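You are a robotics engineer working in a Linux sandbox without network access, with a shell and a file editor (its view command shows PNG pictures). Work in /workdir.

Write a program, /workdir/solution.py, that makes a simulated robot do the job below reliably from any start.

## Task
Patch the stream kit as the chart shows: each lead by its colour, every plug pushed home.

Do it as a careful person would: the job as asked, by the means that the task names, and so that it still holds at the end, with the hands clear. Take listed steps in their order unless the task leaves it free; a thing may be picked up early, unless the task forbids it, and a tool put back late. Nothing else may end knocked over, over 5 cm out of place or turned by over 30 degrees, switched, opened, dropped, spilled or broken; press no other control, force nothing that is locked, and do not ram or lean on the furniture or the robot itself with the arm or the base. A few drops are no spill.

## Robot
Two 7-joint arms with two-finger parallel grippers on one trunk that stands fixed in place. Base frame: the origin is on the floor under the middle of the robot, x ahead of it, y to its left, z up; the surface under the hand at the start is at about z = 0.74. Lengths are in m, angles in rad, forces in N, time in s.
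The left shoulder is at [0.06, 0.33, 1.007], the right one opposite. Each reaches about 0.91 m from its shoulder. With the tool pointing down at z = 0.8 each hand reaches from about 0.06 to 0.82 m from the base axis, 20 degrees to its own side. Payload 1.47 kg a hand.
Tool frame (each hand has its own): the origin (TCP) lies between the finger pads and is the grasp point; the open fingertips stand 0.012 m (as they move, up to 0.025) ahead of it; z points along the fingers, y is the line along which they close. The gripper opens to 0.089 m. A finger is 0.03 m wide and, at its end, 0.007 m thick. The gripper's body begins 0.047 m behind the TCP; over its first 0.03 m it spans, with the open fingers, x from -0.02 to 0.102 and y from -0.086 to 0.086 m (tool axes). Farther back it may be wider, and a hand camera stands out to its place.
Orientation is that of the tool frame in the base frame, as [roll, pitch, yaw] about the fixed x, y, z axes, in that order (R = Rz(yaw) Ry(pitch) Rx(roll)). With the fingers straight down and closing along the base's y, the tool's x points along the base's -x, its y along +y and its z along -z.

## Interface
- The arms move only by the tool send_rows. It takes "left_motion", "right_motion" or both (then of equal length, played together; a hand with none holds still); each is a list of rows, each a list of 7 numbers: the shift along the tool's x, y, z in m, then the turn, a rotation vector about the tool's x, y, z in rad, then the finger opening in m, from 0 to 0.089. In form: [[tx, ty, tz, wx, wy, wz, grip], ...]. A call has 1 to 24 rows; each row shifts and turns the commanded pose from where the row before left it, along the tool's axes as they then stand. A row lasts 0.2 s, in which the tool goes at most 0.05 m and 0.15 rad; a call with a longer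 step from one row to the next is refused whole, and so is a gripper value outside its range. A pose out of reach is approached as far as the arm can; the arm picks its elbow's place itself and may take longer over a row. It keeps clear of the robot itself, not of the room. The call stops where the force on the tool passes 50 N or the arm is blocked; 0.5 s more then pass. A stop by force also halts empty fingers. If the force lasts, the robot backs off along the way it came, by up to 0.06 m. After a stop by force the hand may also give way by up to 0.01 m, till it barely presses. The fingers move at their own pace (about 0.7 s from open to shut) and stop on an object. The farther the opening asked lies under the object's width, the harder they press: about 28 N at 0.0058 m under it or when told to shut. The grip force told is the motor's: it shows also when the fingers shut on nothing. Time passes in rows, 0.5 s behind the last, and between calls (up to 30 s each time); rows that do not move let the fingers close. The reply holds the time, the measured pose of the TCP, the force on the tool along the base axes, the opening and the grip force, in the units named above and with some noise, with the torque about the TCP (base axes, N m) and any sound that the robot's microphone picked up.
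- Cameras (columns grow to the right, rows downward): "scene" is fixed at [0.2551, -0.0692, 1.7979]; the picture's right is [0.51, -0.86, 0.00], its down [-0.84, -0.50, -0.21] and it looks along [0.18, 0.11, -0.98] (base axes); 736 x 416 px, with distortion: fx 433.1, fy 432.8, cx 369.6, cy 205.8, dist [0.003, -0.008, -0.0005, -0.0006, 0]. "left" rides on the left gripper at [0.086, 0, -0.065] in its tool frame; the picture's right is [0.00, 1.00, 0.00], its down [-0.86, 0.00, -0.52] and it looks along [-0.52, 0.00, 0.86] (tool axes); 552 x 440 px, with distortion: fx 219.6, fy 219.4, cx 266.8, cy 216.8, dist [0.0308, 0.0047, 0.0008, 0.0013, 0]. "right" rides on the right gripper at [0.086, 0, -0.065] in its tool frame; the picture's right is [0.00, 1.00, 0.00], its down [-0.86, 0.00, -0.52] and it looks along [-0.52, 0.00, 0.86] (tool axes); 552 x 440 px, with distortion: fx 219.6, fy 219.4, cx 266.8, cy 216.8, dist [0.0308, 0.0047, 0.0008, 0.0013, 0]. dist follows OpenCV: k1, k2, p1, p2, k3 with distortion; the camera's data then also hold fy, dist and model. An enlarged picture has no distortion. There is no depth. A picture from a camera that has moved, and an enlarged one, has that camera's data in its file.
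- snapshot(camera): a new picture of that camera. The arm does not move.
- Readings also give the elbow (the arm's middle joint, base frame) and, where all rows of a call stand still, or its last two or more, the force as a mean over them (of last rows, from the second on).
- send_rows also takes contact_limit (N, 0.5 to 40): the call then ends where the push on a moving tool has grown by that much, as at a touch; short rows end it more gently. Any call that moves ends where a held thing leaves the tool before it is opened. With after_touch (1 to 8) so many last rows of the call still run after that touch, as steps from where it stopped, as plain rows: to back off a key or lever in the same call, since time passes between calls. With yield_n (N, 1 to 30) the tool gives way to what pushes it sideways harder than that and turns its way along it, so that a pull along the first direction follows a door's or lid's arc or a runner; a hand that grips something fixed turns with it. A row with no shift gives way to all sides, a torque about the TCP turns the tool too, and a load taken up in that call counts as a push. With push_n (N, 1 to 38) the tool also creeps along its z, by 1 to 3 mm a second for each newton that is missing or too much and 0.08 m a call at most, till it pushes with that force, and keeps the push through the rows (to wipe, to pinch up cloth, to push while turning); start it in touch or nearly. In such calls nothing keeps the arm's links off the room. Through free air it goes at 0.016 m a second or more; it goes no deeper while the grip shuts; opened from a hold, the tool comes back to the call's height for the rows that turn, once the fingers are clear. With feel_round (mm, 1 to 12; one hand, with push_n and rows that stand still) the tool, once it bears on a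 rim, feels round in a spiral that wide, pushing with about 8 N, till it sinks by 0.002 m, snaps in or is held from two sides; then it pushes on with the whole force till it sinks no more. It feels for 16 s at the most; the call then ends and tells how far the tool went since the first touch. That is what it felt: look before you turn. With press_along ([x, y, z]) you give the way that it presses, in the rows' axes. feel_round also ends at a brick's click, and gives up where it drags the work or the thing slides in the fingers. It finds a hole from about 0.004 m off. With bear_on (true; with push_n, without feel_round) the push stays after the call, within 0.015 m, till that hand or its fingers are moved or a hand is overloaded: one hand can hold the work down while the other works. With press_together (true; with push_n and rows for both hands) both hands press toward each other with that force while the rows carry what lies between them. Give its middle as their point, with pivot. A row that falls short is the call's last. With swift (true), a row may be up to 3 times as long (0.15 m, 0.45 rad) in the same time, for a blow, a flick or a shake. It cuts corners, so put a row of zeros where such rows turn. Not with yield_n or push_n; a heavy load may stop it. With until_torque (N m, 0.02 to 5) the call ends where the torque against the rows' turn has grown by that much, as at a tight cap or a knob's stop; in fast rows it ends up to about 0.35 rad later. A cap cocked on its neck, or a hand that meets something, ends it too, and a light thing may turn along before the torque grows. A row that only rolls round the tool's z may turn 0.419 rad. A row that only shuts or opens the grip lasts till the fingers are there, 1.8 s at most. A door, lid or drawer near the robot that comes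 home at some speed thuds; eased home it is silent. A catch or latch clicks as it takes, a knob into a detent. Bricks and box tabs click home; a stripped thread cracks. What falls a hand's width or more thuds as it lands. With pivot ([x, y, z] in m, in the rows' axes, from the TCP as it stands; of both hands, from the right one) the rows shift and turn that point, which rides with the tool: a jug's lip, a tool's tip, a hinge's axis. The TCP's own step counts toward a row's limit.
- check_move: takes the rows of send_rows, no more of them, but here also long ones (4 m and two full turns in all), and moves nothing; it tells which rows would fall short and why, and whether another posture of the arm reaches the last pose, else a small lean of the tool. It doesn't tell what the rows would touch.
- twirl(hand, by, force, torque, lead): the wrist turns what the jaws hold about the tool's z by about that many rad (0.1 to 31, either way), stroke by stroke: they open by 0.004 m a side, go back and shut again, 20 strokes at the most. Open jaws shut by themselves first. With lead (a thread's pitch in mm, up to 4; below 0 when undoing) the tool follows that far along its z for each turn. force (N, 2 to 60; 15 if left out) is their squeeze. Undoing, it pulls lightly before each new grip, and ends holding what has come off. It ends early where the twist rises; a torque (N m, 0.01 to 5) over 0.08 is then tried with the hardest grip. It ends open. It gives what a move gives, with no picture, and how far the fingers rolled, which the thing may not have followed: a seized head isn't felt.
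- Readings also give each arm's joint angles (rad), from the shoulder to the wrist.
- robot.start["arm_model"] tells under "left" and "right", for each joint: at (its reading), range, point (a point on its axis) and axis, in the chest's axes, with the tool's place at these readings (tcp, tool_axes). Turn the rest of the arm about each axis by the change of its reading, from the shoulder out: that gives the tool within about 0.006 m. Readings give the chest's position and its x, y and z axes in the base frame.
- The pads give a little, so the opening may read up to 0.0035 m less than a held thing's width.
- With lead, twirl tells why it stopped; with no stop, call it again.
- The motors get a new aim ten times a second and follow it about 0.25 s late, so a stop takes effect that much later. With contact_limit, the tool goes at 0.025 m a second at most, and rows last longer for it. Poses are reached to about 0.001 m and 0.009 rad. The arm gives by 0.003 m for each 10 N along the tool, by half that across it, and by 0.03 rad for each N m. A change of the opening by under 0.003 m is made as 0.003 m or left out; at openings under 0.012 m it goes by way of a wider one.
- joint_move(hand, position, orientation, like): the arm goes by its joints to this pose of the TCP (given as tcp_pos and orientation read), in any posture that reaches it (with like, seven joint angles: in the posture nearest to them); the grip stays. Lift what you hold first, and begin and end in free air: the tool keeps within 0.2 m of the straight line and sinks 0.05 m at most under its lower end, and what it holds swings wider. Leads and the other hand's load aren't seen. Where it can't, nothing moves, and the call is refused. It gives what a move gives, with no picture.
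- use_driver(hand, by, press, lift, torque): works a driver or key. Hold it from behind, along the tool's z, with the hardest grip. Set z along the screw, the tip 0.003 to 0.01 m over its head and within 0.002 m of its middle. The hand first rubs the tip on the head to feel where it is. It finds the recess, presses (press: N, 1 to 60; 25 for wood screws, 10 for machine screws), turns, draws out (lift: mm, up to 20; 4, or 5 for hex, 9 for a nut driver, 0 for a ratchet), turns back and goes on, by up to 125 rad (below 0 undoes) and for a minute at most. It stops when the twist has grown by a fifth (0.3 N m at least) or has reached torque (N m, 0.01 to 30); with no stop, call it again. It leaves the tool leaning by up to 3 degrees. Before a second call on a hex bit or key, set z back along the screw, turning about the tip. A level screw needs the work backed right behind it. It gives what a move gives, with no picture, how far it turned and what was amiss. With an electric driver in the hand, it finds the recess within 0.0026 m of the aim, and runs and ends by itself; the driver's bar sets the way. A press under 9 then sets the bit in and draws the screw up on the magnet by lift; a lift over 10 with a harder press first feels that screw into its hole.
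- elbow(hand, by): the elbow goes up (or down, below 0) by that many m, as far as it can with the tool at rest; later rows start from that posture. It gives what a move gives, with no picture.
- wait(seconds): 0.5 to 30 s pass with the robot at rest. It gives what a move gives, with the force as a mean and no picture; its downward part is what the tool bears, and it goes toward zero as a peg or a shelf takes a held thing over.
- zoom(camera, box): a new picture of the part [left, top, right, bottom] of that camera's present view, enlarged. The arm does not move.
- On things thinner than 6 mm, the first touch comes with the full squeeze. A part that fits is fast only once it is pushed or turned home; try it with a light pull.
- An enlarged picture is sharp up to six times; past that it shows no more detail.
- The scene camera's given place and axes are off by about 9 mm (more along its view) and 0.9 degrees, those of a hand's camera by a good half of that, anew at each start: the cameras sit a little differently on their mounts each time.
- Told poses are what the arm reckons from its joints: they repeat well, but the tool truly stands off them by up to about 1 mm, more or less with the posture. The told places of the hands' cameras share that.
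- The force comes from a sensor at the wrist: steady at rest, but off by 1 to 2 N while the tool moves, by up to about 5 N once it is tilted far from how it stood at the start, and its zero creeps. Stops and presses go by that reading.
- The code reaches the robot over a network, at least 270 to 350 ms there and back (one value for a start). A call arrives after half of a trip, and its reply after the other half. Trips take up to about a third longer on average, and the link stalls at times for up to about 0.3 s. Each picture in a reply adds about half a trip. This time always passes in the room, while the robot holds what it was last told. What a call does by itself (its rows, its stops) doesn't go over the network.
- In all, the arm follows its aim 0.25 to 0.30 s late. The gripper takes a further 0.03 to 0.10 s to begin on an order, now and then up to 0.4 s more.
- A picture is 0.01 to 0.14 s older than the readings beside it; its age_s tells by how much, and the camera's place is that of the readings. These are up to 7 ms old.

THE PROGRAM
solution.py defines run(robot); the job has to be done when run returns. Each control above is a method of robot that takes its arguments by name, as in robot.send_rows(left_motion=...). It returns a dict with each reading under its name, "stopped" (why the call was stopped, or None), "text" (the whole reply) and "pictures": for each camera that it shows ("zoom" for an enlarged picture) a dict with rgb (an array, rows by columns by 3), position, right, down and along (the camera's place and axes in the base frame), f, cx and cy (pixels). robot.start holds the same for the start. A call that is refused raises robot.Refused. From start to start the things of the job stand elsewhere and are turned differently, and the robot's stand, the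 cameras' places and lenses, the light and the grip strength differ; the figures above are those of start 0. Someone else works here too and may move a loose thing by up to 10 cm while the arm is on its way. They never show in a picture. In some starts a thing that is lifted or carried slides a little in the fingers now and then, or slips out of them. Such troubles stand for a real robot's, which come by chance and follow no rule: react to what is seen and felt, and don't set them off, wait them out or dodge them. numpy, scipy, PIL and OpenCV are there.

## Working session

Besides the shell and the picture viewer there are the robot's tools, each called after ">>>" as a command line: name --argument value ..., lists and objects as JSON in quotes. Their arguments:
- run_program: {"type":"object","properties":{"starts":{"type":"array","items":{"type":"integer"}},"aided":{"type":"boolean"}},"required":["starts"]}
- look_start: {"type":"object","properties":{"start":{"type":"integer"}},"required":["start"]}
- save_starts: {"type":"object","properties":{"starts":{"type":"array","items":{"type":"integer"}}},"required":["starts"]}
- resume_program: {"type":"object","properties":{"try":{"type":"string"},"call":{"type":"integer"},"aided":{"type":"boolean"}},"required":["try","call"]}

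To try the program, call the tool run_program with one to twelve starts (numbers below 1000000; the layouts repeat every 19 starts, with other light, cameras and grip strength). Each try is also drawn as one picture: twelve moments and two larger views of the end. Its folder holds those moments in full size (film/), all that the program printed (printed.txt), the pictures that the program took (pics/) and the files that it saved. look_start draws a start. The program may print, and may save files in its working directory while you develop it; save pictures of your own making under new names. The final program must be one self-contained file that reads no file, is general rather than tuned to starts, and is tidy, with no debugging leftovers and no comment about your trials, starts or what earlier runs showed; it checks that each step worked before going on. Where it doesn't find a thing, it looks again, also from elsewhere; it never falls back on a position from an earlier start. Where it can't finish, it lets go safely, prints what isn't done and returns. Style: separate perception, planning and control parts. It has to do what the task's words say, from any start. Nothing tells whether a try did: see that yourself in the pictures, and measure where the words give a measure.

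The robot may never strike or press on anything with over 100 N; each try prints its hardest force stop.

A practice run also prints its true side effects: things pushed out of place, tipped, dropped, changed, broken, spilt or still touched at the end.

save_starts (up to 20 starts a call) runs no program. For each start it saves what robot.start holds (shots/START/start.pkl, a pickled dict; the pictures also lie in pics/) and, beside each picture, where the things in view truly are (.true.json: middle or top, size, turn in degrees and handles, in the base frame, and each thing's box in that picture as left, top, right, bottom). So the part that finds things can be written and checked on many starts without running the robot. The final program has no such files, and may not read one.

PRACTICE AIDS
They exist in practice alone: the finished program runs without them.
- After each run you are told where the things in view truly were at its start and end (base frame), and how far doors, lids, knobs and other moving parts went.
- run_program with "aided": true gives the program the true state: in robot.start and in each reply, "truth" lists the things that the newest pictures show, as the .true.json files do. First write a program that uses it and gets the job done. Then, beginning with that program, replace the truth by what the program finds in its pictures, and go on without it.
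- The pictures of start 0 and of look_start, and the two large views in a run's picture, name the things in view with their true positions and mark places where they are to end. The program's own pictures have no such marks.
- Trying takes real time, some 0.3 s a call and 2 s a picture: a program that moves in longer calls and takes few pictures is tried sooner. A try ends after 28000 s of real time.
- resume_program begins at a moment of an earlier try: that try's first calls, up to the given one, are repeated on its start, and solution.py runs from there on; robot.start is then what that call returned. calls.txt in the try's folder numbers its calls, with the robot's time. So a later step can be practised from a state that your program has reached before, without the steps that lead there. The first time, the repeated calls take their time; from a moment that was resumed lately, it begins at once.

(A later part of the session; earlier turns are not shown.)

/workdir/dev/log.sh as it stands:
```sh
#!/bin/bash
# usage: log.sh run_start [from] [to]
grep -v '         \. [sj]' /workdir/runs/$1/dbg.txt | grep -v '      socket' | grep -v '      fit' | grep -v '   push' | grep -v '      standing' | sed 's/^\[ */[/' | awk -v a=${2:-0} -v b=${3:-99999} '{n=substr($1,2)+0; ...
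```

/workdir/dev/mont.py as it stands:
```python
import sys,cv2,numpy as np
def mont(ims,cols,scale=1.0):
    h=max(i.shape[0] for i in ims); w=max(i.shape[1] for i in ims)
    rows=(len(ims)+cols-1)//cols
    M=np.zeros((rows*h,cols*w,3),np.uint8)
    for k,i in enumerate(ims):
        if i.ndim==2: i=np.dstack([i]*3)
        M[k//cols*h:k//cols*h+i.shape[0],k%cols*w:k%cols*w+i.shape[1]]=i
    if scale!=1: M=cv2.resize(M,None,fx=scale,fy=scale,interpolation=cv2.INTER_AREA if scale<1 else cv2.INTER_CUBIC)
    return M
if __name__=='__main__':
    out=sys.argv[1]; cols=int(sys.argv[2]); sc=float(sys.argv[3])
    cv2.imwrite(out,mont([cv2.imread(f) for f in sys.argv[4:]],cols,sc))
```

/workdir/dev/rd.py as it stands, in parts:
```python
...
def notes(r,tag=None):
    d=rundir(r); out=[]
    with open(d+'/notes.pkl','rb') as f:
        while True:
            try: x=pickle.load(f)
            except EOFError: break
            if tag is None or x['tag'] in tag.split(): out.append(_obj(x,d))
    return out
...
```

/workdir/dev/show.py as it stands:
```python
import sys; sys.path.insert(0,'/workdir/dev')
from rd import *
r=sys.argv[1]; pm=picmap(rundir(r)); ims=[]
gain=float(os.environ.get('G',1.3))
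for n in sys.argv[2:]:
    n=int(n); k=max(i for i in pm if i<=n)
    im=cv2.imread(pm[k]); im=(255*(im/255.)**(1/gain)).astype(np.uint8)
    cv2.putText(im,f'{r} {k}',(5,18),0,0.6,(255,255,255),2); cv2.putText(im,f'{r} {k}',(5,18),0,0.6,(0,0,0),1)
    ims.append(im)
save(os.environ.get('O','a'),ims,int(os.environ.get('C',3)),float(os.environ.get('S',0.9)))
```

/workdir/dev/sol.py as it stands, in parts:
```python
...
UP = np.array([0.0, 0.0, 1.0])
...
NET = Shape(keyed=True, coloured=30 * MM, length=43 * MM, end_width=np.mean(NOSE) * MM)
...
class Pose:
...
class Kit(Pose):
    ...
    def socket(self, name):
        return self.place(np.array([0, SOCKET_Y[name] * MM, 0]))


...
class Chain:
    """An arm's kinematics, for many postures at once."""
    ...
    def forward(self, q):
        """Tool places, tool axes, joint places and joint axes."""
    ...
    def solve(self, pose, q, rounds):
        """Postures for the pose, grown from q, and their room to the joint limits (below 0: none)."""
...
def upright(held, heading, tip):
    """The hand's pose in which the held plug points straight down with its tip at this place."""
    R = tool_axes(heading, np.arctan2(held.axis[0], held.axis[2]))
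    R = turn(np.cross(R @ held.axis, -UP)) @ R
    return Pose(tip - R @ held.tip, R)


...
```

```bash
cd /workdir && grep -h "check" runs/023_start*/dbg.txt | sed 's/^[^c]*check//' | cut -c1-330 | sort | uniq -c | sort -rn | head -30; cat > /tmp/k1.py <<'E'
import sys; sys.path.insert(0,'/workdir/dev')
from rd import *
np.set_printoptions(precision=2,suppress=True,linewidth=200)
for r in ('23.2','23.6','23.7','23.10','23.1'):
    st=notes(r,'start')[0]['start']
    chest=Pose(np.array(st['chest position']),np.array(st['chest axes']).T)
    kit=notes(r,'cal')[0]['kit']
    held=[x for x in notes(r,'held')][0]['held']
    print(r,kit.socket('ENCODER NET').round(3), held.axis)
    for s in ('right','left'):
        ch=Chain(st['arm_model'][s],chest); ch.low[5]=-1.66
        if r=='23.2': print(np.linalg.norm(ch.links,axis=1), ch.shoulder)
        pose=upright(held,np.pi,kit.socket('ENCODER NET')-0.013*UP)
        rng=np.random.default_rng(0)
        q,room=ch.solve(pose,rng.uniform(ch.low,ch.high,(300,7)),60)
        kept=[]
        for i in np.argsort(-room):
            if room[i]>0 and all(np.abs(q[i]-o).max()>0.7 for o in kept):
                kept.append(q[i]); print('   ',s,q[i],round(room[i],2), ch.forward(q[i:i+1])[2][0,3])
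E
python3 /tmp/k1.py
```

```text
      1  right hand would fall short: row 4, 5, 6, 7 (row 4: joint 2, 4 at its end (1 is at the shoulder); short by 0.009 m and 0.419 rad; another posture of the arm reaches the last pose)
      1  right hand would fall short: row 4 (row 4: joint 2, 4 at its end (1 is at the shoulder); short by 0.003 m and 0.122 rad; another posture of the arm reaches the last pose)
      1  right hand would fall short: row 4 (row 4: joint 2, 4 at its end (1 is at the shoulder); short by 0.003 m and 0.07 rad; another posture of the arm reaches the last pose)
      1  right hand would fall short: row 4 (row 4: joint 2, 4 at its end (1 is at the shoulder); short by 0.002 m and 0.087 rad; another posture of the arm reaches the last pose)
      1  right hand would fall short: row 1, 3, 4 (row 1: the arm would meet the robot's body; short by 0.039 m and 0.0 rad; another posture of the arm reaches the last pose)
23.2 [ 0.46 -0.22  0.79] [0.5  0.   0.87]
[0.   0.29 0.05 0.35 0.   0.12 0.15] [ 0.06 -0.33  1.01]
    right [-1.57 -0.21  2.12  2.47  2.4  -0.16  1.31] 0.66 [ 0.1  -0.24  1.29]
    right [ 1.75  0.22 -1.63  2.58 -1.95 -0.14 -0.97] 0.58 [ 0.1  -0.26  1.29]
    right [ 1.78  0.21 -1.15  2.6   1.87 -0.13  1.92] 0.56 [ 0.09 -0.24  1.29]
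    right [ 1.63  1.22 -1.68  2.62 -1.35 -1.07 -1.16] 0.54 [ 0.1  -0.05  1.11]
    right [-0.73  0.44  1.41  2.65  1.43 -0.71  2.12] 0.51 [ 0.19 -0.38  1.27]
    right [-0.28 -0.04  0.4   2.67 -1.68  0.05 -1.35] 0.49 [ 0.1  -0.32  1.3 ]
    right [ 0.55 -0.04 -0.42  2.67 -1.67  0.08 -1.37] 0.49 [ 0.1  -0.33  1.3 ]
    right [-1.53 -1.35  1.45  2.61 -1.32 -1.18 -1.12] 0.48 [ 0.1  -0.04  1.08]
    right [ 0.3   0.07  0.36  2.68  1.46 -0.33  2.26] 0.48 [ 0.12 -0.29  1.3 ]
    right [-1.03 -0.65  1.66  2.69  1.69  0.28  2.29] 0.47 [ 0.01 -0.15  1.24]
    right [ 2.14  0.92 -1.53  2.7   1.74  0.54  2.35] 0.46 [-0.02 -0.1   1.18]
    right [ 1.62 -0.52 -1.46  2.7  -1.74  0.54 -1.5 ] 0.46 [ 0.12 -0.47  1.26]
    right [ 2.35 -0.99 -1.61  2.61  1.31 -1.2   1.97] 0.46 [ 0.27 -0.47  1.17]
    right [-1.51  0.58  1.68  2.7  -1.75  0.59 -1.51] 0.45 [ 0.12 -0.48  1.26]
    right [-1.03 -0.24  1.29  2.86 -0.47 -0.18 -2.35] 0.29 [ 0.07 -0.26  1.29]
    right [ 2.15  0.23 -1.83  2.88 -0.23 -0.18 -2.54] 0.28 [ 0.07 -0.26  1.3 ]
    right [-2.81 -0.07 -2.81  2.68  1.46 -0.33  2.27] 0.24 [ 0.12 -0.29  1.3 ]
[0.   0.29 0.05 0.35 0.   0.12 0.15] [0.06 0.33 1.01]
    left [ 1.09  0.71 -0.02  1.57 -0.69  0.73 -1.58] 1.35 [0.17 0.13 1.2 ]
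    left [-2.52 -0.82 -2.52  1.52 -1.17  0.98 -1.38] 0.53 [0.24 0.16 1.18]
    left [-1.18 -1.37  1.78  1.53  1.07  0.92 -2.55] 0.51 [-0.    0.04  1.05]
    left [-2.88 -1.39 -1.66  1.52 -1.9   1.6  -1.36] 0.18 [0.33 0.2  1.05]
23.6 [ 0.46 -0.17  0.79] [0.51 0.   0.86]
    right [-1.39 -1.28  1.46  2.54 -1.4  -1.04 -0.93] 0.62 [ 0.06 -0.05  1.1 ]
    right [ 1.81  0.54 -1.59  2.55 -1.71 -0.36 -0.96] 0.61 [ 0.08 -0.17  1.26]
    right [ 0.74  0.15  0.04  2.55  1.69 -0.38  2.16] 0.61 [ 0.13 -0.26  1.29]
    right [-1.69 -0.22  2.45  2.49  1.97 -0.25  1.9 ] 0.61 [ 0.11 -0.23  1.28]
    right [-0.55  0.77  1.42  2.54  1.4  -1.06  2.12] 0.6 [ 0.27 -0.4   1.21]
    right [ 2.16  0.68 -1.41  2.64  1.58  0.25  2.53] 0.52 [-0.   -0.14  1.23]
    right [ 0.58 -0.02 -0.28  2.64 -1.54  0.15 -1.35] 0.52 [ 0.11 -0.32  1.3 ]
    right [ 1.74  1.39 -1.7   2.53 -1.37 -1.15 -0.91] 0.51 [ 0.06 -0.04  1.07]
    right [-1.32  0.31  1.65  2.65 -1.64  0.44 -1.36] 0.51 [ 0.13 -0.4   1.29]
    right [ 1.84 -0.36 -1.5   2.65 -1.66  0.49 -1.37] 0.51 [ 0.14 -0.41  1.28]
    right [-0.92 -1.03  1.65  2.65  1.69  0.58  2.56] 0.49 [-0.05 -0.1   1.15]
    right [ 2.56 -0.97 -1.67  2.53  1.34 -1.23  2.07] 0.43 [ 0.29 -0.42  1.17]
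    right [ 2.09  0.29 -1.7   2.8  -0.55 -0.12 -2.12] 0.36 [ 0.07 -0.24  1.29]
    right [-1.04 -0.29  1.45  2.8  -0.52 -0.12 -2.15] 0.36 [ 0.07 -0.24  1.29]
    right [-2.75 -0.16 -2.74  2.56  1.64 -0.43  2.18] 0.3 [ 0.14 -0.27  1.29]
    right [ 1.63  0.34 -1.2   2.33 -2.85 -0.21  0.26] 0.2 [ 0.1  -0.21  1.28]
    right [-2.99  0.02 -2.99  2.64 -1.53  0.15 -1.35] 0.06 [ 0.1  -0.32  1.3 ]
    left [ 0.68  0.62  0.41  1.76 -1.06  0.79 -1.38] 1.4 [0.21 0.18 1.22]
    left [-1.19 -1.02  2.04  1.8   0.68  0.6  -2.45] 0.61 [0.01 0.07 1.14]
    left [-2.58 -0.66 -2.58  1.75 -1.15  0.86 -1.34] 0.48 [0.23 0.19 1.21]
    left [ 0.84  1.24  0.86  0.87  1.75 -1.3   1.63] 0.36 [0.22 0.09 1.07]
    left [-1.92 -1.15  2.87  0.75  2.87 -1.03  1.25] 0.18 [0.17 0.06 1.08]
    left [-2.04 -1.49 -0.03  0.06 -0.44 -1.46  1.1 ] 0.11 [0.19 0.07 1.08]
    left [ 1.09  1.5  -1.9   0.05 -1.7  -1.39  1.06] 0.1 [0.24 0.09 1.05]
23.7 [ 0.46 -0.22  0.79] [ 0.61 -0.    0.8 ]
    right [-1.12 -0.48  1.74  2.6   2.45  0.06  1.46] 0.56 [ 0.04 -0.18  1.26]
    right [ 0.02 -0.05  0.19  2.65 -2.25  0.15 -0.72] 0.51 [ 0.1  -0.32  1.3 ]
    right [ 1.99  0.17 -1.72  2.58 -2.56  0.04 -0.27] 0.5 [ 0.09 -0.27  1.3 ]
    right [ 0.85 -0.07 -0.65  2.67 -2.19  0.19 -0.81] 0.49 [ 0.1  -0.34  1.3 ]
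    right [ 2.15  0.76 -1.44  2.7   2.11  0.29  2.01] 0.46 [-0.01 -0.13  1.21]
    right [ 1.54 -0.37 -1.36  2.74 -2.04  0.45 -1.13] 0.42 [ 0.11 -0.43  1.28]
    right [ 2.39 -0.89 -1.69  2.74  1.11 -1.22  2.21] 0.42 [ 0.27 -0.45  1.19]
    right [ 1.71  1.44 -1.67  2.75 -1.11 -1.19 -1.19] 0.41 [ 0.07 -0.04  1.05]
    right [-1.43 -1.42  1.48  2.75 -1.11 -1.17 -1.2 ] 0.41 [ 0.07 -0.04  1.06]
    right [-0.93 -1.05  1.68  2.75  2.03  0.53  2.25] 0.41 [-0.05 -0.09  1.15]
    right [-0.73  0.72  1.42  2.76  1.12 -1.07  2.31] 0.4 [ 0.24 -0.42  1.22]
    right [-1.52  0.75  1.68  2.78 -2.03  0.78 -1.35] 0.38 [ 0.12 -0.52  1.23]
    right [-1.28 -0.61  1.49  2.89 -0.79 -0.52 -1.9 ] 0.27 [ 0.06 -0.16  1.25]
    right [-0.07  0.12  0.72  2.87  0.89 -0.57  2.83] 0.23 [ 0.14 -0.3   1.29]
    right [ 1.92  0.44 -1.61  2.94 -0.42 -0.44 -2.26] 0.22 [ 0.07 -0.2   1.27]
    right [-2.86 -0.09 -2.79  2.88  0.84 -0.54  2.9 ] 0.16 [ 0.13 -0.29  1.29]
    right [-3.04  0.05 -3.04  2.65 -2.24  0.15 -0.72] 0.01 [ 0.1  -0.32  1.3 ]
    right [ 1.27  0.09 -0.66  2.91  0.69 -0.49  3.05] 0.0 [ 0.11 -0.27  1.29]
    left [ 1.13  0.7  -0.03  1.61 -0.9   0.73 -1.37] 1.36 [0.16 0.12 1.2 ]
    left [-1.16 -1.25  1.94  1.62  0.77  0.67 -2.36] 0.7 [-0.01  0.05  1.08]
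    left [-2.49 -0.81 -2.52  1.57 -1.34  1.02 -1.23] 0.54 [0.23 0.16 1.18]
23.10 [ 0.46 -0.27  0.79] [0.5  0.   0.87]
    right [ 1.57  0.09 -1.57  2.55 -2.34 -0.11 -0.75] 0.61 [ 0.11 -0.3   1.3 ]
    right [ 1.78  0.17 -1.33  2.59  2.15 -0.08  1.46] 0.57 [ 0.1  -0.26  1.29]
    right [-0.17 -0.03  0.12  2.64 -1.97 -0.03 -1.22] 0.52 [ 0.1  -0.33  1.3 ]
    right [ 0.62 -0.04 -0.67  2.66 -1.91 -0.   -1.28] 0.5 [ 0.1  -0.34  1.3 ]
    right [-1.02  1.03  1.59  2.68  1.28 -1.17  1.84] 0.48 [ 0.24 -0.51  1.16]
    right [-1.67 -1.24  1.47  2.68 -1.28 -1.17 -1.37] 0.48 [ 0.14 -0.06  1.11]
    right [ 2.13 -1.03 -1.55  2.67  1.28 -1.18  1.84] 0.48 [ 0.24 -0.52  1.16]
    right [ 1.46  1.26 -1.67  2.67 -1.28 -1.19 -1.36] 0.47 [ 0.14 -0.06  1.1 ]
    right [-1.11 -0.51  1.59  2.71  1.79  0.23  2.  ] 0.45 [ 0.04 -0.18  1.26]
    right [ 1.36 -0.34 -1.41  2.72 -1.79  0.28 -1.55] 0.44 [ 0.09 -0.43  1.29]
    right [ 2.05  0.88 -1.57  2.75  1.8   0.57  2.14] 0.41 [ 0.   -0.1   1.19]
    right [-1.71  0.66  1.68  2.75 -1.81  0.58 -1.66] 0.41 [ 0.09 -0.51  1.24]
    right [-1.05  0.23  1.55  2.76  1.32 -0.46  2.18] 0.4 [ 0.14 -0.36  1.29]
    right [ 1.48 -1.19 -1.5   2.78 -1.9   1.05 -1.82] 0.38 [ 0.09 -0.6   1.12]
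    right [ 0.47 -0.02 -0.03  2.85  0.93 -0.27  2.62] 0.31 [ 0.1  -0.31  1.3 ]
    right [-0.98 -0.18  1.09  2.92 -0.38 -0.23 -2.61] 0.24 [ 0.08 -0.28  1.3 ]
    right [ 2.67  0.06 -2.28  2.89  0.67 -0.24  2.85] 0.2 [ 0.09 -0.3   1.3 ]
    right [-2.91  0.03 -2.94  2.86  0.9  -0.26  2.65] 0.12 [ 0.1  -0.31  1.3 ]
    left [ 1.14  0.87 -0.04  1.29 -0.6   0.83 -1.64] 1.19 [0.17 0.1  1.16]
    left [-2.44 -1.   -2.44  1.24 -1.23  1.12 -1.43] 0.61 [0.24 0.13 1.13]
    left [-1.31 -1.42  1.78  1.26  1.02  1.01 -2.41] 0.6 [0.03 0.04 1.04]
23.1 [ 0.61 -0.17  0.79] [ 0.5  -0.    0.87]
    right [ 1.13  0.81 -1.15  1.92 -1.89 -0.58 -0.69] 1.08 [ 0.2  -0.15  1.19]
    right [-0.14  0.65  0.8   1.93  1.76 -0.67  1.57] 0.99 [ 0.27 -0.32  1.22]
    right [-0.15  0.36  0.39  2.21 -1.28  0.23 -1.75] 0.95 [ 0.21 -0.33  1.26]
    right [ 0.53  0.34 -0.31  2.28 -0.8   0.04 -2.08] 0.88 [ 0.19 -0.27  1.27]
    right [ 2.17 -1.22 -1.67  2.21 -1.87  1.14 -1.76] 0.81 [ 0.26 -0.53  1.1 ]
    right [-1.47 -1.23  1.73  2.19  1.7   0.8   2.5 ] 0.55 [ 0.08 -0.05  1.1 ]
    right [ 1.37  0.63 -0.95  2.21  1.24  0.21  2.59] 0.47 [ 0.14 -0.14  1.23]
    right [-2.28 -0.38  2.59  2.34 -0.11 -0.02 -2.64] 0.41 [ 0.18 -0.24  1.26]
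    right [ 2.65 -1.29 -1.68  1.92  1.27 -1.32  1.51] 0.34 [ 0.33 -0.42  1.08]
    right [-2.57 -0.54  2.96  1.77  2.8  -0.38  0.73] 0.09 [ 0.23 -0.23  1.23]
    right [-2.97 -0.54 -2.74  1.89  2.06 -0.5   1.38] 0.08 [ 0.25 -0.28  1.23]
    right [-3.03 -0.33 -3.04  2.23 -1.14  0.15 -1.83] 0.02 [ 0.2  -0.31  1.27]
    left [ 0.83  0.85  0.01  1.34 -0.65  0.68 -1.85] 1.21 [0.23 0.14 1.16]
    left [-1.62 -1.23  2.05  1.33  0.83  0.75 -2.63] 0.43 [0.12 0.05 1.08]
    left [-2.65 -0.94 -2.6   1.3  -1.12  0.89 -1.67] 0.41 [0.28 0.18 1.14]
```

```bash
cd /workdir && for s in 2 6 7 10; do echo == $s; awk '/===== ENCODER NET/{f=1} /===== ENCODER IN/{f=0} f' runs/023_start$s/dbg.txt | grep -v '   socket' | grep -v '  fit' | cut -c1-250 | head -22 | tail -17; done
```

```text
== 2
[165  325.7] SURVEY [ 0.3028 -0.349   0.7506] [('purple', [0.3, -0.317, 0.748], 114, 0, 0.96)]
[165  325.7] PLAN right plug only [ 0.3    -0.3167  0.7481] width 0.015 slack 0.0 open 0.033 angle 30 cost 0.1 0.21 [ 1.08 -1.12 -1.49  2.42 -0.17  1.52 -1.86] None
[166  328.9]          . joint r [0.308, -0.3351, 0.9277] F [0.7, -0.8, 1.1] w 0.0196 q [1.08, -1.12, -1.49, 2.41, -0.16, 1.52, -1.87] 
[168  336.2]          . send_ r [0.3078, -0.3331, 0.8026] F [0.7, -0.7, 1.4] w 0.0328 q [1.24, -1.16, -1.86, 2.43, -0.39, 1.31, -1.99] 
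[169  336.2]    relook 0.96 moved [-1.5127  0.9218 -0.0098] 0.3
[170  338.4]          . send_ r [0.3059, -0.3339, 0.7845] F [0.8, -0.5, 1.2] w 0.0328 q [1.26, -1.18, -1.91, 2.43, -0.43, 1.28, -2.01] 
[171  340.2]          . send_ r [0.307, -0.3325, 0.7674] F [0.7, -0.8, 1.2] w 0.0328 q [1.3, -1.2, -1.96, 2.41, -0.46, 1.26, -2.01] 
[172  341.4]          . send_ r [0.3065, -0.3338, 0.7676] F [0.6, -0.3, 1.4] w 0.0148 q [1.3, -1.2, -1.96, 2.41, -0.46, 1.26, -2.02] 
[173  344.9]          . send_ r [0.3068, -0.3337, 0.8274] F [0.6, -0.7, 0.8] w 0.0148 q [1.2, -1.15, -1.78, 2.44, -0.35, 1.36, -1.97] 
[174  344.9]    held 0.63 True dtip [ 0.1  0.5 -0.5] dang 0.0
[175  344.9]          . check right hand would fall short: row 4 (row 4: joint 2, 4 at its end (1 is at the shoulder); short by 0.003 m and 0.07 rad; another posture of the arm reaches the last pose)
[175  344.9] SETBACK the arm cannot bring the plug to its socket like this
[176  349.7]          . send_ r [0.3063, -0.3336, 0.8879] F [0.6, -0.7, 0.6] w 0.0148 q [1.12, -1.13, -1.6, 2.44, -0.24, 1.46, -1.92] 
[177  353.2]          . send_ r [0.3067, -0.334, 0.828] F [0.6, -0.4, 0.7] w 0.0148 q [1.2, -1.15, -1.78, 2.44, -0.35, 1.36, -1.97] 
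[178  356.7]          . send_ r [0.3063, -0.3338, 0.7681] F [0.6, -0.6, 0.9] w 0.0148 q [1.3, -1.19, -1.96, 2.41, -0.45, 1.26, -2.03] 
[180  358.7]          . send_ r [0.3062, -0.3337, 0.7682] F [0.7, -0.5, 1.0] w 0.0281 q [1.3, -1.19, -1.96, 2.41, -0.45, 1.26, -2.03] 
[181  367.0]          . send_ r [0.3064, -0.3346, 0.9498] F [0.6, -0.4, 0.8] w 0.0281 q [1.06, -1.11, -1.43, 2.4, -0.12, 1.56, -1.85] 
== 6
[232  500.4] SURVEY [ 0.2918 -0.3699  0.7501] [('green', [0.307, -0.274, 0.748], 140, 0, 0.95), ('green', [0.411, -0.372, 0.784], 144, -14, 0.42), ('purple', [0.289, -0.337, 0.748], 113, 0, 0.95)]
[232  500.4] PLAN right plug only [ 0.2885 -0.3371  0.7476] width 0.015 slack 0.0 open 0.033 angle 30 cost 0.1 0.23 [ 1.01 -1.19 -1.48  2.41 -0.22  1.58 -1.84] None
[233  502.9]          . joint r [0.2955, -0.354, 0.9271] F [-1.1, -0.4, 1.1] w 0.0195 q [1.01, -1.18, -1.48, 2.41, -0.21, 1.58, -1.84] 
[235  509.3]          . send_ r [0.2975, -0.355, 0.8018] F [-1.0, -0.2, 0.6] w 0.0328 q [1.15, -1.23, -1.84, 2.42, -0.46, 1.38, -1.97] 
[236  509.3]    relook 0.96 moved [ 0.0251  0.4024 -0.013 ] 0.3
[237  511.6]          . send_ r [0.2961, -0.3547, 0.7841] F [-0.8, -0.4, 0.3] w 0.0328 q [1.17, -1.24, -1.9, 2.41, -0.49, 1.35, -1.98] 
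[238  513.4]          . send_ r [0.2959, -0.3541, 0.767] F [-1.0, 0.1, 0.0] w 0.0328 q [1.2, -1.26, -1.95, 2.4, -0.52, 1.33, -1.99] 
[239  514.6]          . send_ r [0.2961, -0.3552, 0.767] F [-1.3, -0.4, 0.6] w 0.0151 q [1.21, -1.26, -1.94, 2.39, -0.52, 1.34, -1.99] 
[240  518.1]          . send_ r [0.2961, -0.3547, 0.827] F [-0.8, 0.1, 0.0] w 0.0151 q [1.12, -1.21, -1.77, 2.43, -0.41, 1.43, -1.94] 
[241  518.1]    held 0.66 True dtip [-0.   0.2 -0.5] dang -0.1
[242  518.1]          . check right hand would fall short: row 4 (row 4: joint 2, 4 at its end (1 is at the shoulder); short by 0.003 m and 0.122 rad; another posture of the arm reaches the last pose)
[242  518.1] SETBACK the arm cannot bring the plug to its socket like this
[243  523.0]          . send_ r [0.2956, -0.3547, 0.8876] F [-0.6, -0.6, 0.3] w 0.0148 q [1.05, -1.18, -1.6, 2.43, -0.29, 1.52, -1.89] 
[244  526.4]          . send_ r [0.2967, -0.3555, 0.8268] F [-0.7, -0.3, 0.3] w 0.0148 q [1.12, -1.21, -1.77, 2.42, -0.41, 1.43, -1.95] 
[245  529.9]          . send_ r [0.2963, -0.3551, 0.7674] F [-0.7, -0.1, 0.3] w 0.0148 q [1.2, -1.25, -1.94, 2.4, -0.53, 1.34, -1.99] 
[247  531.9]          . send_ r [0.2964, -0.3551, 0.7675] F [-1.0, -0.2, 0.8] w 0.0281 q [1.2, -1.25, -1.94, 2.4, -0.52, 1.34, -1.99] 
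[248  540.3]          . send_ r [0.2959, -0.3549, 0.9505] F [-0.6, 0.1, 0.1] w 0.0281 q [1.0, -1.17, -1.42, 2.39, -0.17, 1.62, -1.82] 
== 7
[175  358.2] SURVEY [ 0.2982 -0.3515  0.75  ] [('green', [0.379, -0.229, 0.756], 106, 24, 0.45), ('purple', [0.297, -0.323, 0.748], 113, 0, 0.97)]
[175  358.2] PLAN right plug only [ 0.2974 -0.3233  0.7475] width 0.015 slack 0.0 open 0.033 angle 30 cost 0.1 0.2 [ 1.04 -1.13 -1.49  2.42 -0.17  1.52 -1.86] None
[176  361.3]          . joint r [0.3048, -0.3417, 0.9271] F [4.1, 2.0, -0.8] w 0.0196 q [1.04, -1.12, -1.49, 2.42, -0.17, 1.52, -1.87] 
[178  367.8]          . send_ r [0.3046, -0.341, 0.8019] F [3.9, 2.0, -0.8] w 0.0328 q [1.2, -1.17, -1.86, 2.44, -0.4, 1.31, -1.99] 
[179  367.8]    relook 0.96 moved [ 0.9383  0.1566 -0.0077] 0.2
[180  370.1]          . send_ r [0.3066, -0.3412, 0.7839] F [3.9, 1.7, -0.9] w 0.0328 q [1.24, -1.18, -1.91, 2.42, -0.43, 1.29, -2.0] 
[181  371.9]          . send_ r [0.3056, -0.3403, 0.7672] F [4.0, 1.9, -0.6] w 0.0328 q [1.27, -1.21, -1.96, 2.4, -0.46, 1.27, -2.02] 
[182  374.0]          . send_ r [0.3056, -0.3403, 0.7668] F [4.0, 1.6, -0.8] w 0.0151 q [1.25, -1.21, -1.96, 2.41, -0.47, 1.26, -2.02] 
[183  377.5]          . send_ r [0.3057, -0.3402, 0.8266] F [4.0, 2.2, -1.0] w 0.0151 q [1.16, -1.16, -1.78, 2.45, -0.36, 1.35, -1.97] 
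[184  377.5]    held 0.62 True dtip [-0.2  0.2 -0.4] dang -0.0
[185  377.5]          . check right hand would fall short: row 4 (row 4: joint 2, 4 at its end (1 is at the shoulder); short by 0.002 m and 0.087 rad; another posture of the arm reaches the last pose)
[185  377.5] SETBACK the arm cannot bring the plug to its socket like this
[186  382.5]          . send_ r [0.3062, -0.3398, 0.8869] F [4.0, 2.1, -0.9] w 0.0148 q [1.08, -1.14, -1.6, 2.45, -0.25, 1.45, -1.91] 
[187  385.9]          . send_ r [0.3058, -0.3402, 0.8275] F [4.1, 1.8, -0.9] w 0.0148 q [1.16, -1.16, -1.78, 2.45, -0.36, 1.35, -1.96] 
[188  389.5]          . send_ r [0.3052, -0.3401, 0.7668] F [4.1, 2.2, -0.9] w 0.0148 q [1.26, -1.2, -1.96, 2.42, -0.46, 1.26, -2.03] 
[190  391.5]          . send_ r [0.3051, -0.3401, 0.7669] F [4.1, 2.3, -0.7] w 0.0281 q [1.26, -1.2, -1.96, 2.42, -0.46, 1.26, -2.03] 
[191  399.9]          . send_ r [0.3051, -0.3401, 0.9502] F [4.0, 2.2, -1.2] w 0.0281 q [1.02, -1.12, -1.43, 2.41, -0.12, 1.55, -1.85] 
== 10
[139  279.2] SURVEY [ 0.2838 -0.4075  0.75  ] [('purple', [0.28, -0.376, 0.748], 119, 0, 0.96)]
[139  279.2] PLAN right plug only [ 0.2803 -0.3759  0.7475] width 0.015 slack 0.0 open 0.033 angle 44 cost 0.8 0.92 [ 1.02 -1.34 -1.33  2.37 -0.45  1.74 -1.74] None
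[140  283.3]          . joint r [0.288, -0.3903, 0.9291] F [-0.2, -0.9, 2.9] w 0.0194 q [1.02, -1.31, -1.34, 2.37, -0.44, 1.73, -1.76] 
[142  289.8]          . send_ r [0.2892, -0.3911, 0.805] F [-0.6, -0.4, 2.8] w 0.0328 q [1.05, -1.35, -1.67, 2.44, -0.72, 1.53, -1.86] 
[143  289.8]    relook 0.96 moved [ 0.0131  0.9727 -0.0222] 0.3
[144  292.4]          . send_ r [0.2894, -0.3899, 0.7864] F [-0.3, -0.5, 3.0] w 0.0328 q [1.07, -1.36, -1.72, 2.44, -0.76, 1.51, -1.87] 
[145  294.2]          . send_ r [0.288, -0.3898, 0.7702] F [-0.4, -0.6, 3.0] w 0.0328 q [1.09, -1.37, -1.77, 2.43, -0.79, 1.49, -1.88] 
[146  295.5]          . send_ r [0.2892, -0.3896, 0.77] F [-1.7, -1.5, 5.6] w 0.0151 q [1.09, -1.37, -1.77, 2.43, -0.8, 1.48, -1.89] 
[147  299.2]          . send_ r [0.289, -0.3892, 0.8287] F [-0.6, -0.6, 2.5] w 0.0151 q [1.04, -1.35, -1.6, 2.44, -0.66, 1.57, -1.85] 
[148  299.2]    held 0.68 True dtip [0.3 0.9 0.3] dang -0.0
[149  299.2]          . check right hand would fall short: row 4, 5, 6, 7 (row 4: joint 2, 4 at its end (1 is at the shoulder); short by 0.009 m and 0.419 rad; another posture of the arm reaches the last pose)
[149  299.2] SETBACK the arm cannot bring the plug to its socket like this
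[150  305.2]          . send_ r [0.2903, -0.3899, 0.8887] F [-0.6, -0.3, 2.5] w 0.0151 q [1.02, -1.33, -1.44, 2.41, -0.53, 1.66, -1.8] 
[151  308.7]          . send_ r [0.289, -0.3895, 0.8308] F [-0.5, -0.5, 2.4] w 0.0151 q [1.04, -1.34, -1.6, 2.44, -0.66, 1.57, -1.85] 
[152  312.3]          . send_ r [0.2887, -0.3895, 0.7705] F [-0.6, -0.8, 2.7] w 0.0151 q [1.09, -1.38, -1.77, 2.43, -0.8, 1.49, -1.88] 
[154  314.4]          . send_ r [0.2888, -0.3895, 0.7704] F [-0.6, -0.4, 2.8] w 0.0281 q [1.09, -1.38, -1.77, 2.43, -0.79, 1.49, -1.88] 
[155  322.7]          . send_ r [0.2884, -0.3897, 0.9504] F [-1.0, -0.6, 2.6] w 0.0281 q [1.03, -1.3, -1.29, 2.34, -0.39, 1.76, -1.75] 
```

```bash
cd /workdir && head -40 dev/base.py; ls exp* 2>/dev/null; ls; grep -n "" runs/023_start2/calls.txt | sed -n 160,180p; ls runs/023_start2
```

```text
import numpy as np, cv2, time, pickle, os
from scipy.spatial.transform import Rotation as Rot
def unit(v):
    v=np.asarray(v,float); return v/np.linalg.norm(v)
class Bot:
    def __init__(s,robot):
        s.r=robot; s.last=robot.start; s.log=[]
    def note(s,rep,tag=''):
        for k,v in rep.items():
            if k!='pictures': s.last[k]=v
        s.log.append((tag,rep))
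        return rep
    def pose(s,h):
        return np.array(s.last[h+'_tcp_pos']),Rot.from_euler('xyz',s.last[h+'_orientation']).as_matrix()
    def rows(s,p0,R0,p1,R1,g,step=0.04,turn=0.13):
        rv=Rot.from_matrix(R0.T@R1).as_rotvec()
        n=int(max(1,np.ceil(np.linalg.norm(p1-p0)/step),np.ceil(np.linalg.norm(rv)/turn)))
        out=[];R=R0
        for i in range(n):
            out.append([*map(float,R.T@(p1-p0)/n),*map(float,rv/n),float(g)])
            R=R@Rot.from_rotvec(rv/n).as_matrix()
        return out
    def go(s,h,p,R,g=0.089,step=0.04,tag='',**kw):
        p0,R0=s.pose(h)
        rows=s.rows(p0,R0,np.array(p,float),R,g,step)
        for i in range(0,len(rows),24):
            rep=s.note(s.r.send_rows(**{h+'_motion':rows[i:i+24]},**kw),tag)
            if rep['stopped']: print('stopped',rep['stopped']); break
        p2,R2=s.pose(h)
        print(tag,h,'err',np.round((p2-p)*1000,1),np.round(Rot.from_matrix(R2@R.T).as_rotvec(),3),s.last[h+'_joint angles'],s.last[h+'_ft_force'],s.last[h+'_width'],s.last['t'])
        return rep
    def zoom(s,c,box,tag=''):
        return s.note(s.r.zoom(camera=c,box=[int(b) for b in box]),tag)
    def snap(s,c,tag=''):
        return s.note(s.r.snapshot(camera=c),tag)
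    def save(s):
        pickle.dump(s.log,open('log.pkl','wb'))
def toolR(h,tilt):
    """h: horizontal direction of the camera side; tilt>0: hand leans to the camera side"""
    h=unit([h[0],h[1],0]); d=np.array([0,0,-1.])
dev
pics
runs
shots
solution.py
src
src_v1
src_v2
start0
v
160:160 320.8 s joint_move
161:161 321.1 s zoom
162:162 323.2 s joint_move
163:163 323.5 s zoom
164:164 325.7 s joint_move
165:165 326.0 s zoom
166:166 328.9 s joint_move
167:167 329.2 s check_move
168:168 336.2 s send_rows
169:169 336.5 s zoom
170:170 338.4 s send_rows
171:171 340.2 s send_rows
172:172 341.4 s send_rows
173:173 344.9 s send_rows
174:174 345.3 s zoom
175:175 346.3 s check_move
176:176 349.7 s send_rows
177:177 353.2 s send_rows
178:178 356.7 s send_rows
179:179 357.0 s zoom
180:180 358.7 s send_rows
calls.txt
dbg.txt
film
film.png
notes.pkl
pics
printed.txt
solution.py
```

```bash
cd /workdir && W=230 dev/log.sh 023_start11 | grep -v "relook\|   tip\|socket off" | sed -n 1,75p
```

```text
[2    3.4]    detour
[5   10.9]    detour
[29   44.6] CAL right [ 0.5625 -0.0787  0.7852] -0.000489683912682538 [-0.0242 -5.0577  0.2533  1.1121 14.7966 -2.5477] 23
[48   73.0] CAL left [ 0.5614 -0.0769  0.785 ] -0.00015261781582282213 [ 2.2482  2.9765 -3.7577  1.4961  7.6629 -6.7758] 25
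[48   73.0] ===== MODEM NET
[57   86.9] SURVEY [ 0.4933 -0.1782  0.7502] [('purple', [0.47, -0.149, 0.748], 79, 0, 0.96), ('purple', [0.516, -0.158, 0.748], 79, 0, 0.94)]
[57   86.9] PLAN left lay first [ 0.5157 -0.1577  0.7477] width 0.015 slack 0.0 open 0.033 angle 90 cost 0.51 3.66 [ 0.89  0.81 -0.11  0.99  0.08  1.35  2.18] [ 0.4084 -0.2776  0.7477]
[71  133.9] ===== MODEM NET
[80  146.6] SURVEY [ 0.4295 -0.3136  0.7502] [('purple', [0.456, -0.285, 0.748], 54, 0, 0.96), ('purple', [0.409, -0.276, 0.748], 85, 0, 0.96)]
[80  146.6] PLAN right plug first [ 0.4091 -0.2755  0.7477] width 0.015 slack 0.0 open 0.033 angle 30 cost 0.1 1.05 [ 1.01 -0.59 -1.4   2.53  0.51  1.05 -2.1 ] None
[89  166.6]    held 0.66 False dtip [0.5 0.3 0.4] dang 0.1
[90  166.6]    carry 90 0.91
[96  187.4]    held 0.61 False dtip [0.7 0.5 0.5] dang 0.2
[103  201.0]    entered 0 0.0
[111  215.2]    JUDGE MODEM NET 0.95 0.3
[113  222.4] ===== SCREEN IN
[121  231.2] SURVEY [ 0.4878 -0.0234  0.7502] [('green', [0.468, 0.01, 0.748], 73, 0, 0.92), ('green', [0.509, -0.007, 0.748], 66, 0, 0.92)]
[121  231.2] PLAN left plug first [ 0.5091 -0.0071  0.7477] width 0.015 slack 0.0 open 0.038 angle 30 cost 1.91 3.07 [ 1.15  0.6  -0.15  1.57 -0.88  1.49  2.22] None
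[131  259.6]    held 0.33 False dtip [ 0.5 -1.2  0.6] dang 0.2
[132  259.6]    carry 95 0.44
[139  284.7]    held 0.31 False dtip [ 2.6 -1.3  4.6] dang -0.1
[141  289.1]    entered 0 0.0
[150  308.2] ===== SCREEN IN
[158  316.5] SURVEY [ 0.4713 -0.0692  0.75  ] [('green', [0.472, -0.037, 0.747], 88, 0, 0.94), ('green', [0.43, -0.206, 0.778], -155, 32, 0.51)]
[158  316.5] PLAN right plug only [ 0.4716 -0.0369  0.7475] width 0.015 slack 0.0 open 0.033 angle 44 cost 0.97 1.46 [ 0.44  0.01 -0.08  2.31  1.12  0.84 -1.99] None
[168  339.1]    held 0.77 False dtip [ 0.1  0.1 -0. ] dang -0.1
[169  339.1]    carry 95 0.17
[176  363.4]    held 0.52 False dtip [0.1 0.5 0.2] dang -0.1
[218  428.3]    held 0.48 False dtip [-12.8  -0.1   8.6] dang -17.6
[255  487.8] SETBACK the plug did not find the socket's mouth
[262  512.0] ===== SCREEN IN
[270  521.9] SURVEY [ 0.6152 -0.2074  0.7502] [('green', [0.586, -0.191, 0.796], -126, -11, 0.9), ('green', [0.443, -0.206, 0.754], 91, -9, 0.9), ('purple', [0.456, -0.272, 0.748], 102, 0, 0.83), ('purple', [0.456, -0.272, 0.748],
[270  521.9] PLAN right plug OUTER [ 0.4432 -0.2061  0.7541] width 0.015 slack 0.0 open 0.033 angle 35 cost 4.15 4.45 [-0.02 -0.13 -0.09  2.41  0.87  1.17 -2.18] None
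[279  542.9]    held 0.66 False dtip [-0.4  0.1 -0.5] dang -0.0
[280  542.9]    carry 112 0.1
[286  560.0]    held 0.55 False dtip [-0.3  0.2 -0.5] dang -0.0
[289  566.4]    entered 0 0.0
[298  582.6]    JUDGE SCREEN IN 0.91 -0.2
[300  589.7] ===== ENCODER NET
[308  598.5] SURVEY [ 0.4564 -0.2987  0.7502] [('purple', [0.456, -0.271, 0.748], 101, 0, 0.96)]
[308  598.5] PLAN right plug only [ 0.4562 -0.2715  0.7477] width 0.015 slack 0.0 open 0.033 angle 37 cost 0.61 0.85 [-0.1   0.14 -0.24  2.15  0.79  1.49 -2.44] None
[317  617.9]    held 0.72 True dtip [ 0.5 -0.5  0.3] dang -0.1
[318  617.9]    carry 180 3.03
[325  639.4]    held 0.53 True dtip [0.4 0.2 0.4] dang -0.2
[332  652.9]    entered 0 0.0
[339  665.9]    JUDGE ENCODER NET 0.96 1.7
[341  673.0] ===== ENCODER IN
[349  682.4] SURVEY [0.3635 0.1151 0.7502] [('yellow', [0.341, 0.136, 0.748], 104, 0, 0.91), ('yellow', [0.385, 0.148, 0.748], 104, 0, 0.91)]
[349  682.4] PLAN left plug first [0.3854 0.1475 0.7477] width 0.015 slack 0.0 open 0.033 angle 37 cost 1.78 2.41 [ 0.85  0.4  -0.05  1.76 -0.41  1.81  2.69] None
[359  707.5]    held 0.68 False dtip [-0.4 -0.4  0.2] dang -0.4
[360  707.5]    carry 95 0.15
[367  736.4]    held 0.54 False dtip [-0.1 -0.3 -0.8] dang 0.1
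[369  740.9]    entered 0 0.0
[378  757.1]    JUDGE ENCODER IN 0.9 -0.3
[380  764.3] ===== SWITCHER VIEW
[389  778.0] SURVEY [ 0.5927 -0.2173  0.7502] [('yellow', [0.488, -0.129, 0.748], 96, 0, 0.44), ('green', [0.581, -0.198, 0.796], -102, -10, 0.82)]
[403  802.3] SETBACK no plug could be taken
[403  802.3] ===== SWITCHER VIEW
[411  813.7] SURVEY [ 0.5814 -0.2258  0.7502] [('yellow', [0.489, -0.131, 0.748], 94, 0, 0.43), ('yellow', [0.486, -0.141, 0.765], -156, -74, 0.43), ('green', [0.581, -0.198, 0.796], -102, -11, 0.81)]
[425  837.1] SETBACK no plug could be taken
[425  837.1] ===== SWITCHER VIEW
[433  848.4] SURVEY [ 0.5814 -0.2252  0.7502] [('yellow', [0.489, -0.131, 0.749], 92, 8, 0.44), ('yellow', [0.486, -0.141, 0.764], -155, -75, 0.42), ('green', [0.581, -0.198, 0.795], -102, -11, 0.81)]
[447  873.5] SETBACK no plug could be taken
[447  873.5] ===== SWITCHER PGM
[455  885.8] SURVEY [0.4125 0.0034 0.7502] [('yellow', [0.409, 0.037, 0.748], 115, 0, 0.88)]
[455  885.8] PLAN left plug only [0.4086 0.0372 0.7477] width 0.015 slack 0.0 open 0.033 angle 30 cost 0.1 0.56 [ 1.01  1.05 -0.33  0.78 -0.14  2.32  2.65] None
[465  907.9]    held 0.68 False dtip [-0.5  0.6 -0. ] dang -0.4
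[466  907.9]    carry 95 0.0
[472  926.9]    held 0.55 False dtip [-0.2 -0.2 -0.9] dang 0.1
[474  931.5]    entered 0 0.0
[484  949.5]    JUDGE SWITCHER PGM 0.9 -1.0
[486  956.8] ===== SWITCHER IN 3
[494  968.2] SURVEY [0.3939 0.435  0.75  ] [('red', [0.484, 0.316, 0.747], 70, 0, 0.91), ('red', [0.444, 0.321, 0.747], 67, 0, 0.91), ('blue', [0.373, 0.47, 0.747], 56, 0, 0.92), ('blue', [0.411, 0.444, 0.747], 56, 0, 0.92)]
[494  968.2] PLAN left plug first [0.4109 0.444  0.7475] width 0.015 slack 0.0 open 0.033 angle 37 cost 0.26 0.68 [ 0.04 -0.58 -0.    2.9  -1.35  0.76  2.03] None
[503  989.9]    held 0.66 False dtip [-0.2 -1.4  0.1] dang -0.1
```

```bash
cd /workdir && sed 's/^\[ */[/' runs/023_start11/dbg.txt | awk '{n=substr($1,2)+0; if(n>=120 && n<=180) print}' | grep -v '   socket ' | cut -c1-230; python3 dev/show.py 23.11 117 125 131 136 139 148 154 158 176
```

```text
[120  231.2]          . joint r [0.5312, -0.1768, 0.9573] F [-0.1, -0.2, -0.3] w 0.0201 q [0.16, 0.06, -0.06, 2.08, 0.64, 1.04, -1.81] 
[121  231.2] SURVEY [ 0.4878 -0.0234  0.7502] [('green', [0.468, 0.01, 0.748], 73, 0, 0.92), ('green', [0.509, -0.007, 0.748], 66, 0, 0.92)]
[121  231.2] PLAN left plug first [ 0.5091 -0.0071  0.7477] width 0.015 slack 0.0 open 0.038 angle 30 cost 1.91 3.07 [ 1.15  0.6  -0.15  1.57 -0.88  1.49  2.22] None
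[122  240.2]          . joint r [0.3198, -0.5603, 1.0803] F [-0.2, -0.3, -0.5] w 0.0201 q [-0.12, -0.51, -0.45, 2.14, -0.22, 1.47, -2.08] 
[123  243.5]          . joint l [0.4999, -0.0194, 0.9275] F [1.4, -0.2, 1.2] w 0.0279 q [1.13, 0.6, -0.14, 1.57, -0.89, 1.5, 2.22] 
[125  250.6]          . send_ l [0.4995, -0.0215, 0.8023] F [1.5, -0.1, 1.2] w 0.0381 q [1.12, 0.82, -0.13, 1.56, -0.9, 1.35, 2.39] 
[126  250.6]    relook 0.92 moved [-1.1311  2.567   0.005 ] 0.4
[127  252.9]          . send_ l [0.4984, -0.0172, 0.7838] F [1.4, -0.1, 1.3] w 0.0381 q [1.12, 0.86, -0.13, 1.56, -0.89, 1.34, 2.4] 
[128  254.6]          . send_ l [0.4983, -0.0175, 0.7674] F [1.7, -0.1, 1.2] w 0.0381 q [1.12, 0.89, -0.14, 1.55, -0.89, 1.32, 2.44] 
[129  256.0]          . send_ l [0.4978, -0.0178, 0.7684] F [-1.1, -0.3, 4.6] w 0.0165 q [1.12, 0.9, -0.13, 1.54, -0.88, 1.33, 2.42] 
[130  259.6]          . send_ l [0.4984, -0.0172, 0.8275] F [1.4, -0.1, 1.0] w 0.0153 q [1.13, 0.77, -0.14, 1.59, -0.89, 1.38, 2.35] 
[131  259.6]       fit False 8.0 0.33 [ 0.8 -0.6  0.  -0.6  0.2]
[131  259.6]       fit True 8.0 0.36 [  2.4   0.2  -0.5   1.4 -25.3]
[131  259.6]    held 0.33 False dtip [ 0.5 -1.2  0.6] dang 0.2
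[132  259.6]    carry 95 0.44
[133  275.2]          . send_ l [0.5407, -0.1719, 0.9501] F [0.6, 0.5, -0.5] w 0.0153 q [0.68, 0.53, 0.06, 1.52, 0.48, 0.76, 2.09] 
[134  280.3]          . send_ l [0.5356, -0.204, 0.8798] F [0.6, 0.1, -0.3] w 0.0153 q [0.72, 0.68, 0.08, 1.49, 0.5, 0.62, 2.08] 
[137  283.3]          . send_ l [0.5596, -0.2034, 0.8714] F [0.3, 0.1, -0.6] w 0.0153 q [0.7, 0.76, 0.07, 1.37, 0.48, 0.68, 2.07] 
[138  284.7]          . send_ l [0.5593, -0.2039, 0.8624] F [0.6, 0.3, -0.3] w 0.0153 q [0.7, 0.77, 0.07, 1.38, 0.48, 0.65, 2.06] 
[139  284.7]       fit False 8.0 0.31 [ 5.3 -0.2  0.  -1.1 -0.1]
[139  284.7]       fit True 8.0 0.4 [  2.8  -0.3  -0.6   0.1 -20.3]
[139  284.7]    held 0.31 False dtip [ 2.6 -1.3  4.6] dang -0.1
[140  287.1]          . send_ l [0.5592, -0.2033, 0.8604] F [0.6, 0.1, -0.5] w 0.0153 q [0.7, 0.76, 0.08, 1.41, 0.49, 0.62, 2.04] 
[141  289.1]          . send_ l [0.5595, -0.2029, 0.8483] F [0.5, 0.2, -0.4] w 0.0153 q [0.7, 0.78, 0.08, 1.41, 0.5, 0.6, 2.04] 
[141  289.1]    tip [ 0.1  0.2 -7. ] [-0.1 -0.1 -0.1]
[141  289.1]    entered 0 0.0
[142  291.2]          . send_ l [0.5598, -0.2037, 0.8281] F [0.5, -0.2, 0.7] w 0.0147 q [0.7, 0.82, 0.09, 1.41, 0.51, 0.56, 2.01] 
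[142  291.2]    push 13 0 [-0.1 -0.5  1. ] 6.7 False
[143  293.2]          . send_ l [0.5607, -0.2034, 0.8145] F [-0.3, 0.5, 8.3] w 0.0147 q [0.69, 0.84, 0.1, 1.41, 0.52, 0.54, 1.99] 
[143  293.2]    push 13 0 [-0.9  0.2  8.6] -6.9 False
[144  295.2]          . send_ l [0.5604, -0.2034, 0.8146] F [2.1, -1.5, 2.2] w 0.0147 q [0.69, 0.84, 0.1, 1.42, 0.52, 0.54, 2.0] 
[145  297.3]          . send_ l [0.5604, -0.2034, 0.8147] F [1.2, -0.4, 1.3] w 0.0147 q [0.69, 0.84, 0.1, 1.41, 0.52, 0.54, 2.0] 
[146  298.5]          . send_ l [0.5604, -0.2038, 0.8147] F [0.7, 0.2, 0.5] w 0.0195 q [0.7, 0.84, 0.09, 1.4, 0.51, 0.55, 2.01] 
[147  301.0]          . send_ l [0.5583, -0.1761, 0.8368] F [0.5, 0.1, -0.4] w 0.0195 q [0.66, 0.74, 0.1, 1.52, 0.53, 0.56, 1.97] 
[148  301.0]       standing green 0.33 [-3.9948 -0.0277 -2.113 ]
[149  304.7]          . send_ l [0.5564, -0.1555, 0.8865] F [0.7, 0.2, -0.3] w 0.0195 q [0.64, 0.61, 0.08, 1.58, 0.52, 0.63, 1.98] 
[150  308.2]          . send_ l [0.5562, -0.1558, 0.9504] F [0.5, 0.3, -0.2] w 0.0195 q [0.65, 0.53, 0.05, 1.52, 0.48, 0.76, 2.06] 
[150  308.2] ===== SCREEN IN
[151  310.4]          . joint l [0.4876, -0.0714, 1.0291] F [0.0, -0.2, 0.4] w 0.0195 q [0.78, 0.54, 0.05, 1.1, -0.16, 1.63, 2.39] 
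[153  312.3]          . joint l [0.5144, -0.0808, 1.0078] F [-0.3, 0.2, -0.2] w 0.0195 q [0.66, 0.46, 0.08, 1.31, 0.0, 1.33, 2.31] 
[155  314.3]          . joint l [0.3463, -0.1426, 0.9767] F [-0.5, -0.3, 0.1] w 0.0195 q [1.01, 0.42, 0.07, 1.44, -0.12, 1.45, 2.67] 
[157  316.5]          . joint l [0.4242, -0.1594, 0.9916] F [-0.2, -0.3, 0.2] w 0.0195 q [0.98, 0.78, 0.03, 0.82, -0.16, 1.76, 2.56] 
[158  316.5] SURVEY [ 0.4713 -0.0692  0.75  ] [('green', [0.472, -0.037, 0.747], 88, 0, 0.94), ('green', [0.43, -0.206, 0.778], -155, 32, 0.51)]
[158  316.5] PLAN right plug only [ 0.4716 -0.0369  0.7475] width 0.015 slack 0.0 open 0.033 angle 44 cost 0.97 1.46 [ 0.44  0.01 -0.08  2.31  1.12  0.84 -1.99] None
[159  321.4]          . joint l [0.3209, 0.5599, 1.0802] F [-0.3, -0.2, 0.1] w 0.0195 q [-0.06, -0.52, -0.5, 2.13, -0.24, 1.48, 1.1] 
[160  324.1]          . joint r [0.4702, -0.0507, 0.9294] F [-0.2, -0.4, -0.3] w 0.0201 q [0.41, 0.01, -0.05, 2.31, 1.12, 0.84, -1.99] 
[162  330.4]          . send_ r [0.4719, -0.0504, 0.8045] F [-0.6, -0.4, -0.3] w 0.0327 q [0.39, 0.31, -0.01, 2.3, 1.41, 0.73, -2.37] 
[163  330.4]    relook 0.93 moved [ 1.737  -1.4282  0.0031] 0.2
[164  332.7]          . send_ r [0.4729, -0.0532, 0.786] F [-0.3, 0.0, -0.2] w 0.0327 q [0.37, 0.37, -0.01, 2.27, 1.44, 0.74, -2.42] 
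[165  334.4]          . send_ r [0.4728, -0.0521, 0.7699] F [-0.5, -0.3, -0.2] w 0.0327 q [0.41, 0.41, -0.04, 2.26, 1.48, 0.74, -2.47] 
[166  335.7]          . send_ r [0.4727, -0.0522, 0.77] F [-0.5, -0.3, 0.2] w 0.0147 q [0.41, 0.41, -0.04, 2.26, 1.48, 0.74, -2.47] 
[167  339.1]          . send_ r [0.4735, -0.0532, 0.8295] F [-0.4, -0.2, -0.6] w 0.0147 q [0.42, 0.25, -0.05, 2.3, 1.35, 0.76, -2.3] 
[168  339.1]       fit False 8.0 0.77 [ 0.1  0.2  0.2 -0.2 -0.1]
[168  339.1]       fit True 8.0 0.82 [ 0.1  0.2  0.8 -0.1 -1.2]
[168  339.1]    held 0.77 False dtip [ 0.1  0.1 -0. ] dang -0.1
[169  339.1]    carry 95 0.17
[170  356.1]          . send_ r [0.5393, -0.2036, 0.9223] F [-0.9, -0.5, -0.9] w 0.0147 q [0.76, 0.38, -0.24, 1.79, -0.6, 1.39, -0.91] 
[171  359.0]          . send_ r [0.5354, -0.204, 0.8754] F [-0.8, -0.8, -0.8] w 0.0147 q [0.75, 0.44, -0.23, 1.84, -0.6, 1.3, -0.85] 
[174  362.0]          . send_ r [0.5606, -0.2031, 0.8698] F [-0.8, -0.6, -0.8] w 0.0147 q [0.73, 0.52, -0.24, 1.75, -0.6, 1.3, -0.86] 
[175  363.4]          . send_ r [0.5613, -0.203, 0.859] F [-0.9, -0.6, -0.7] w 0.0147 q [0.72, 0.54, -0.23, 1.75, -0.6, 1.28, -0.85] 
[176  363.4]       fit False 8.0 0.52 [ 0.3  0.4  0.1  0.1 -0.1]
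[176  363.4]       fit True 8.0 0.52 [ 0.3  0.4  0.1  0.2 -0.3]
[176  363.4]    held 0.52 False dtip [0.1 0.5 0.2] dang -0.1
[177  365.8]          . send_ r [0.5602, -0.2032, 0.8534] F [-1.0, -0.5, 1.5] w 0.0147 q [0.72, 0.54, -0.23, 1.76, -0.61, 1.26, -0.84] 
[178  367.0]          . send_ r [0.56, -0.2035, 0.8533] F [-1.1, -0.5, 0.1] w 0.0147 q [0.72, 0.54, -0.23, 1.76, -0.61, 1.26, -0.85] ['stopped in row 2 (right hand): the force on the tool changed by as much as was asked; the comma
[179  369.1]          . send_ r [0.5607, -0.2037, 0.8534] F [-2.7, -1.2, 5.3] w 0.0147 q [0.72, 0.54, -0.23, 1.76, -0.6, 1.27, -0.85] 
[179  369.1]    tip [ 0.7 -0.2  6. ] [-1.8 -0.6  6. ]
[180  370.3]          . send_ r [0.5597, -0.2037, 0.8563] F [-1.1, -0.7, -0.8] w 0.0147 q [0.72, 0.53, -0.23, 1.76, -0.61, 1.27, -0.85] 
```

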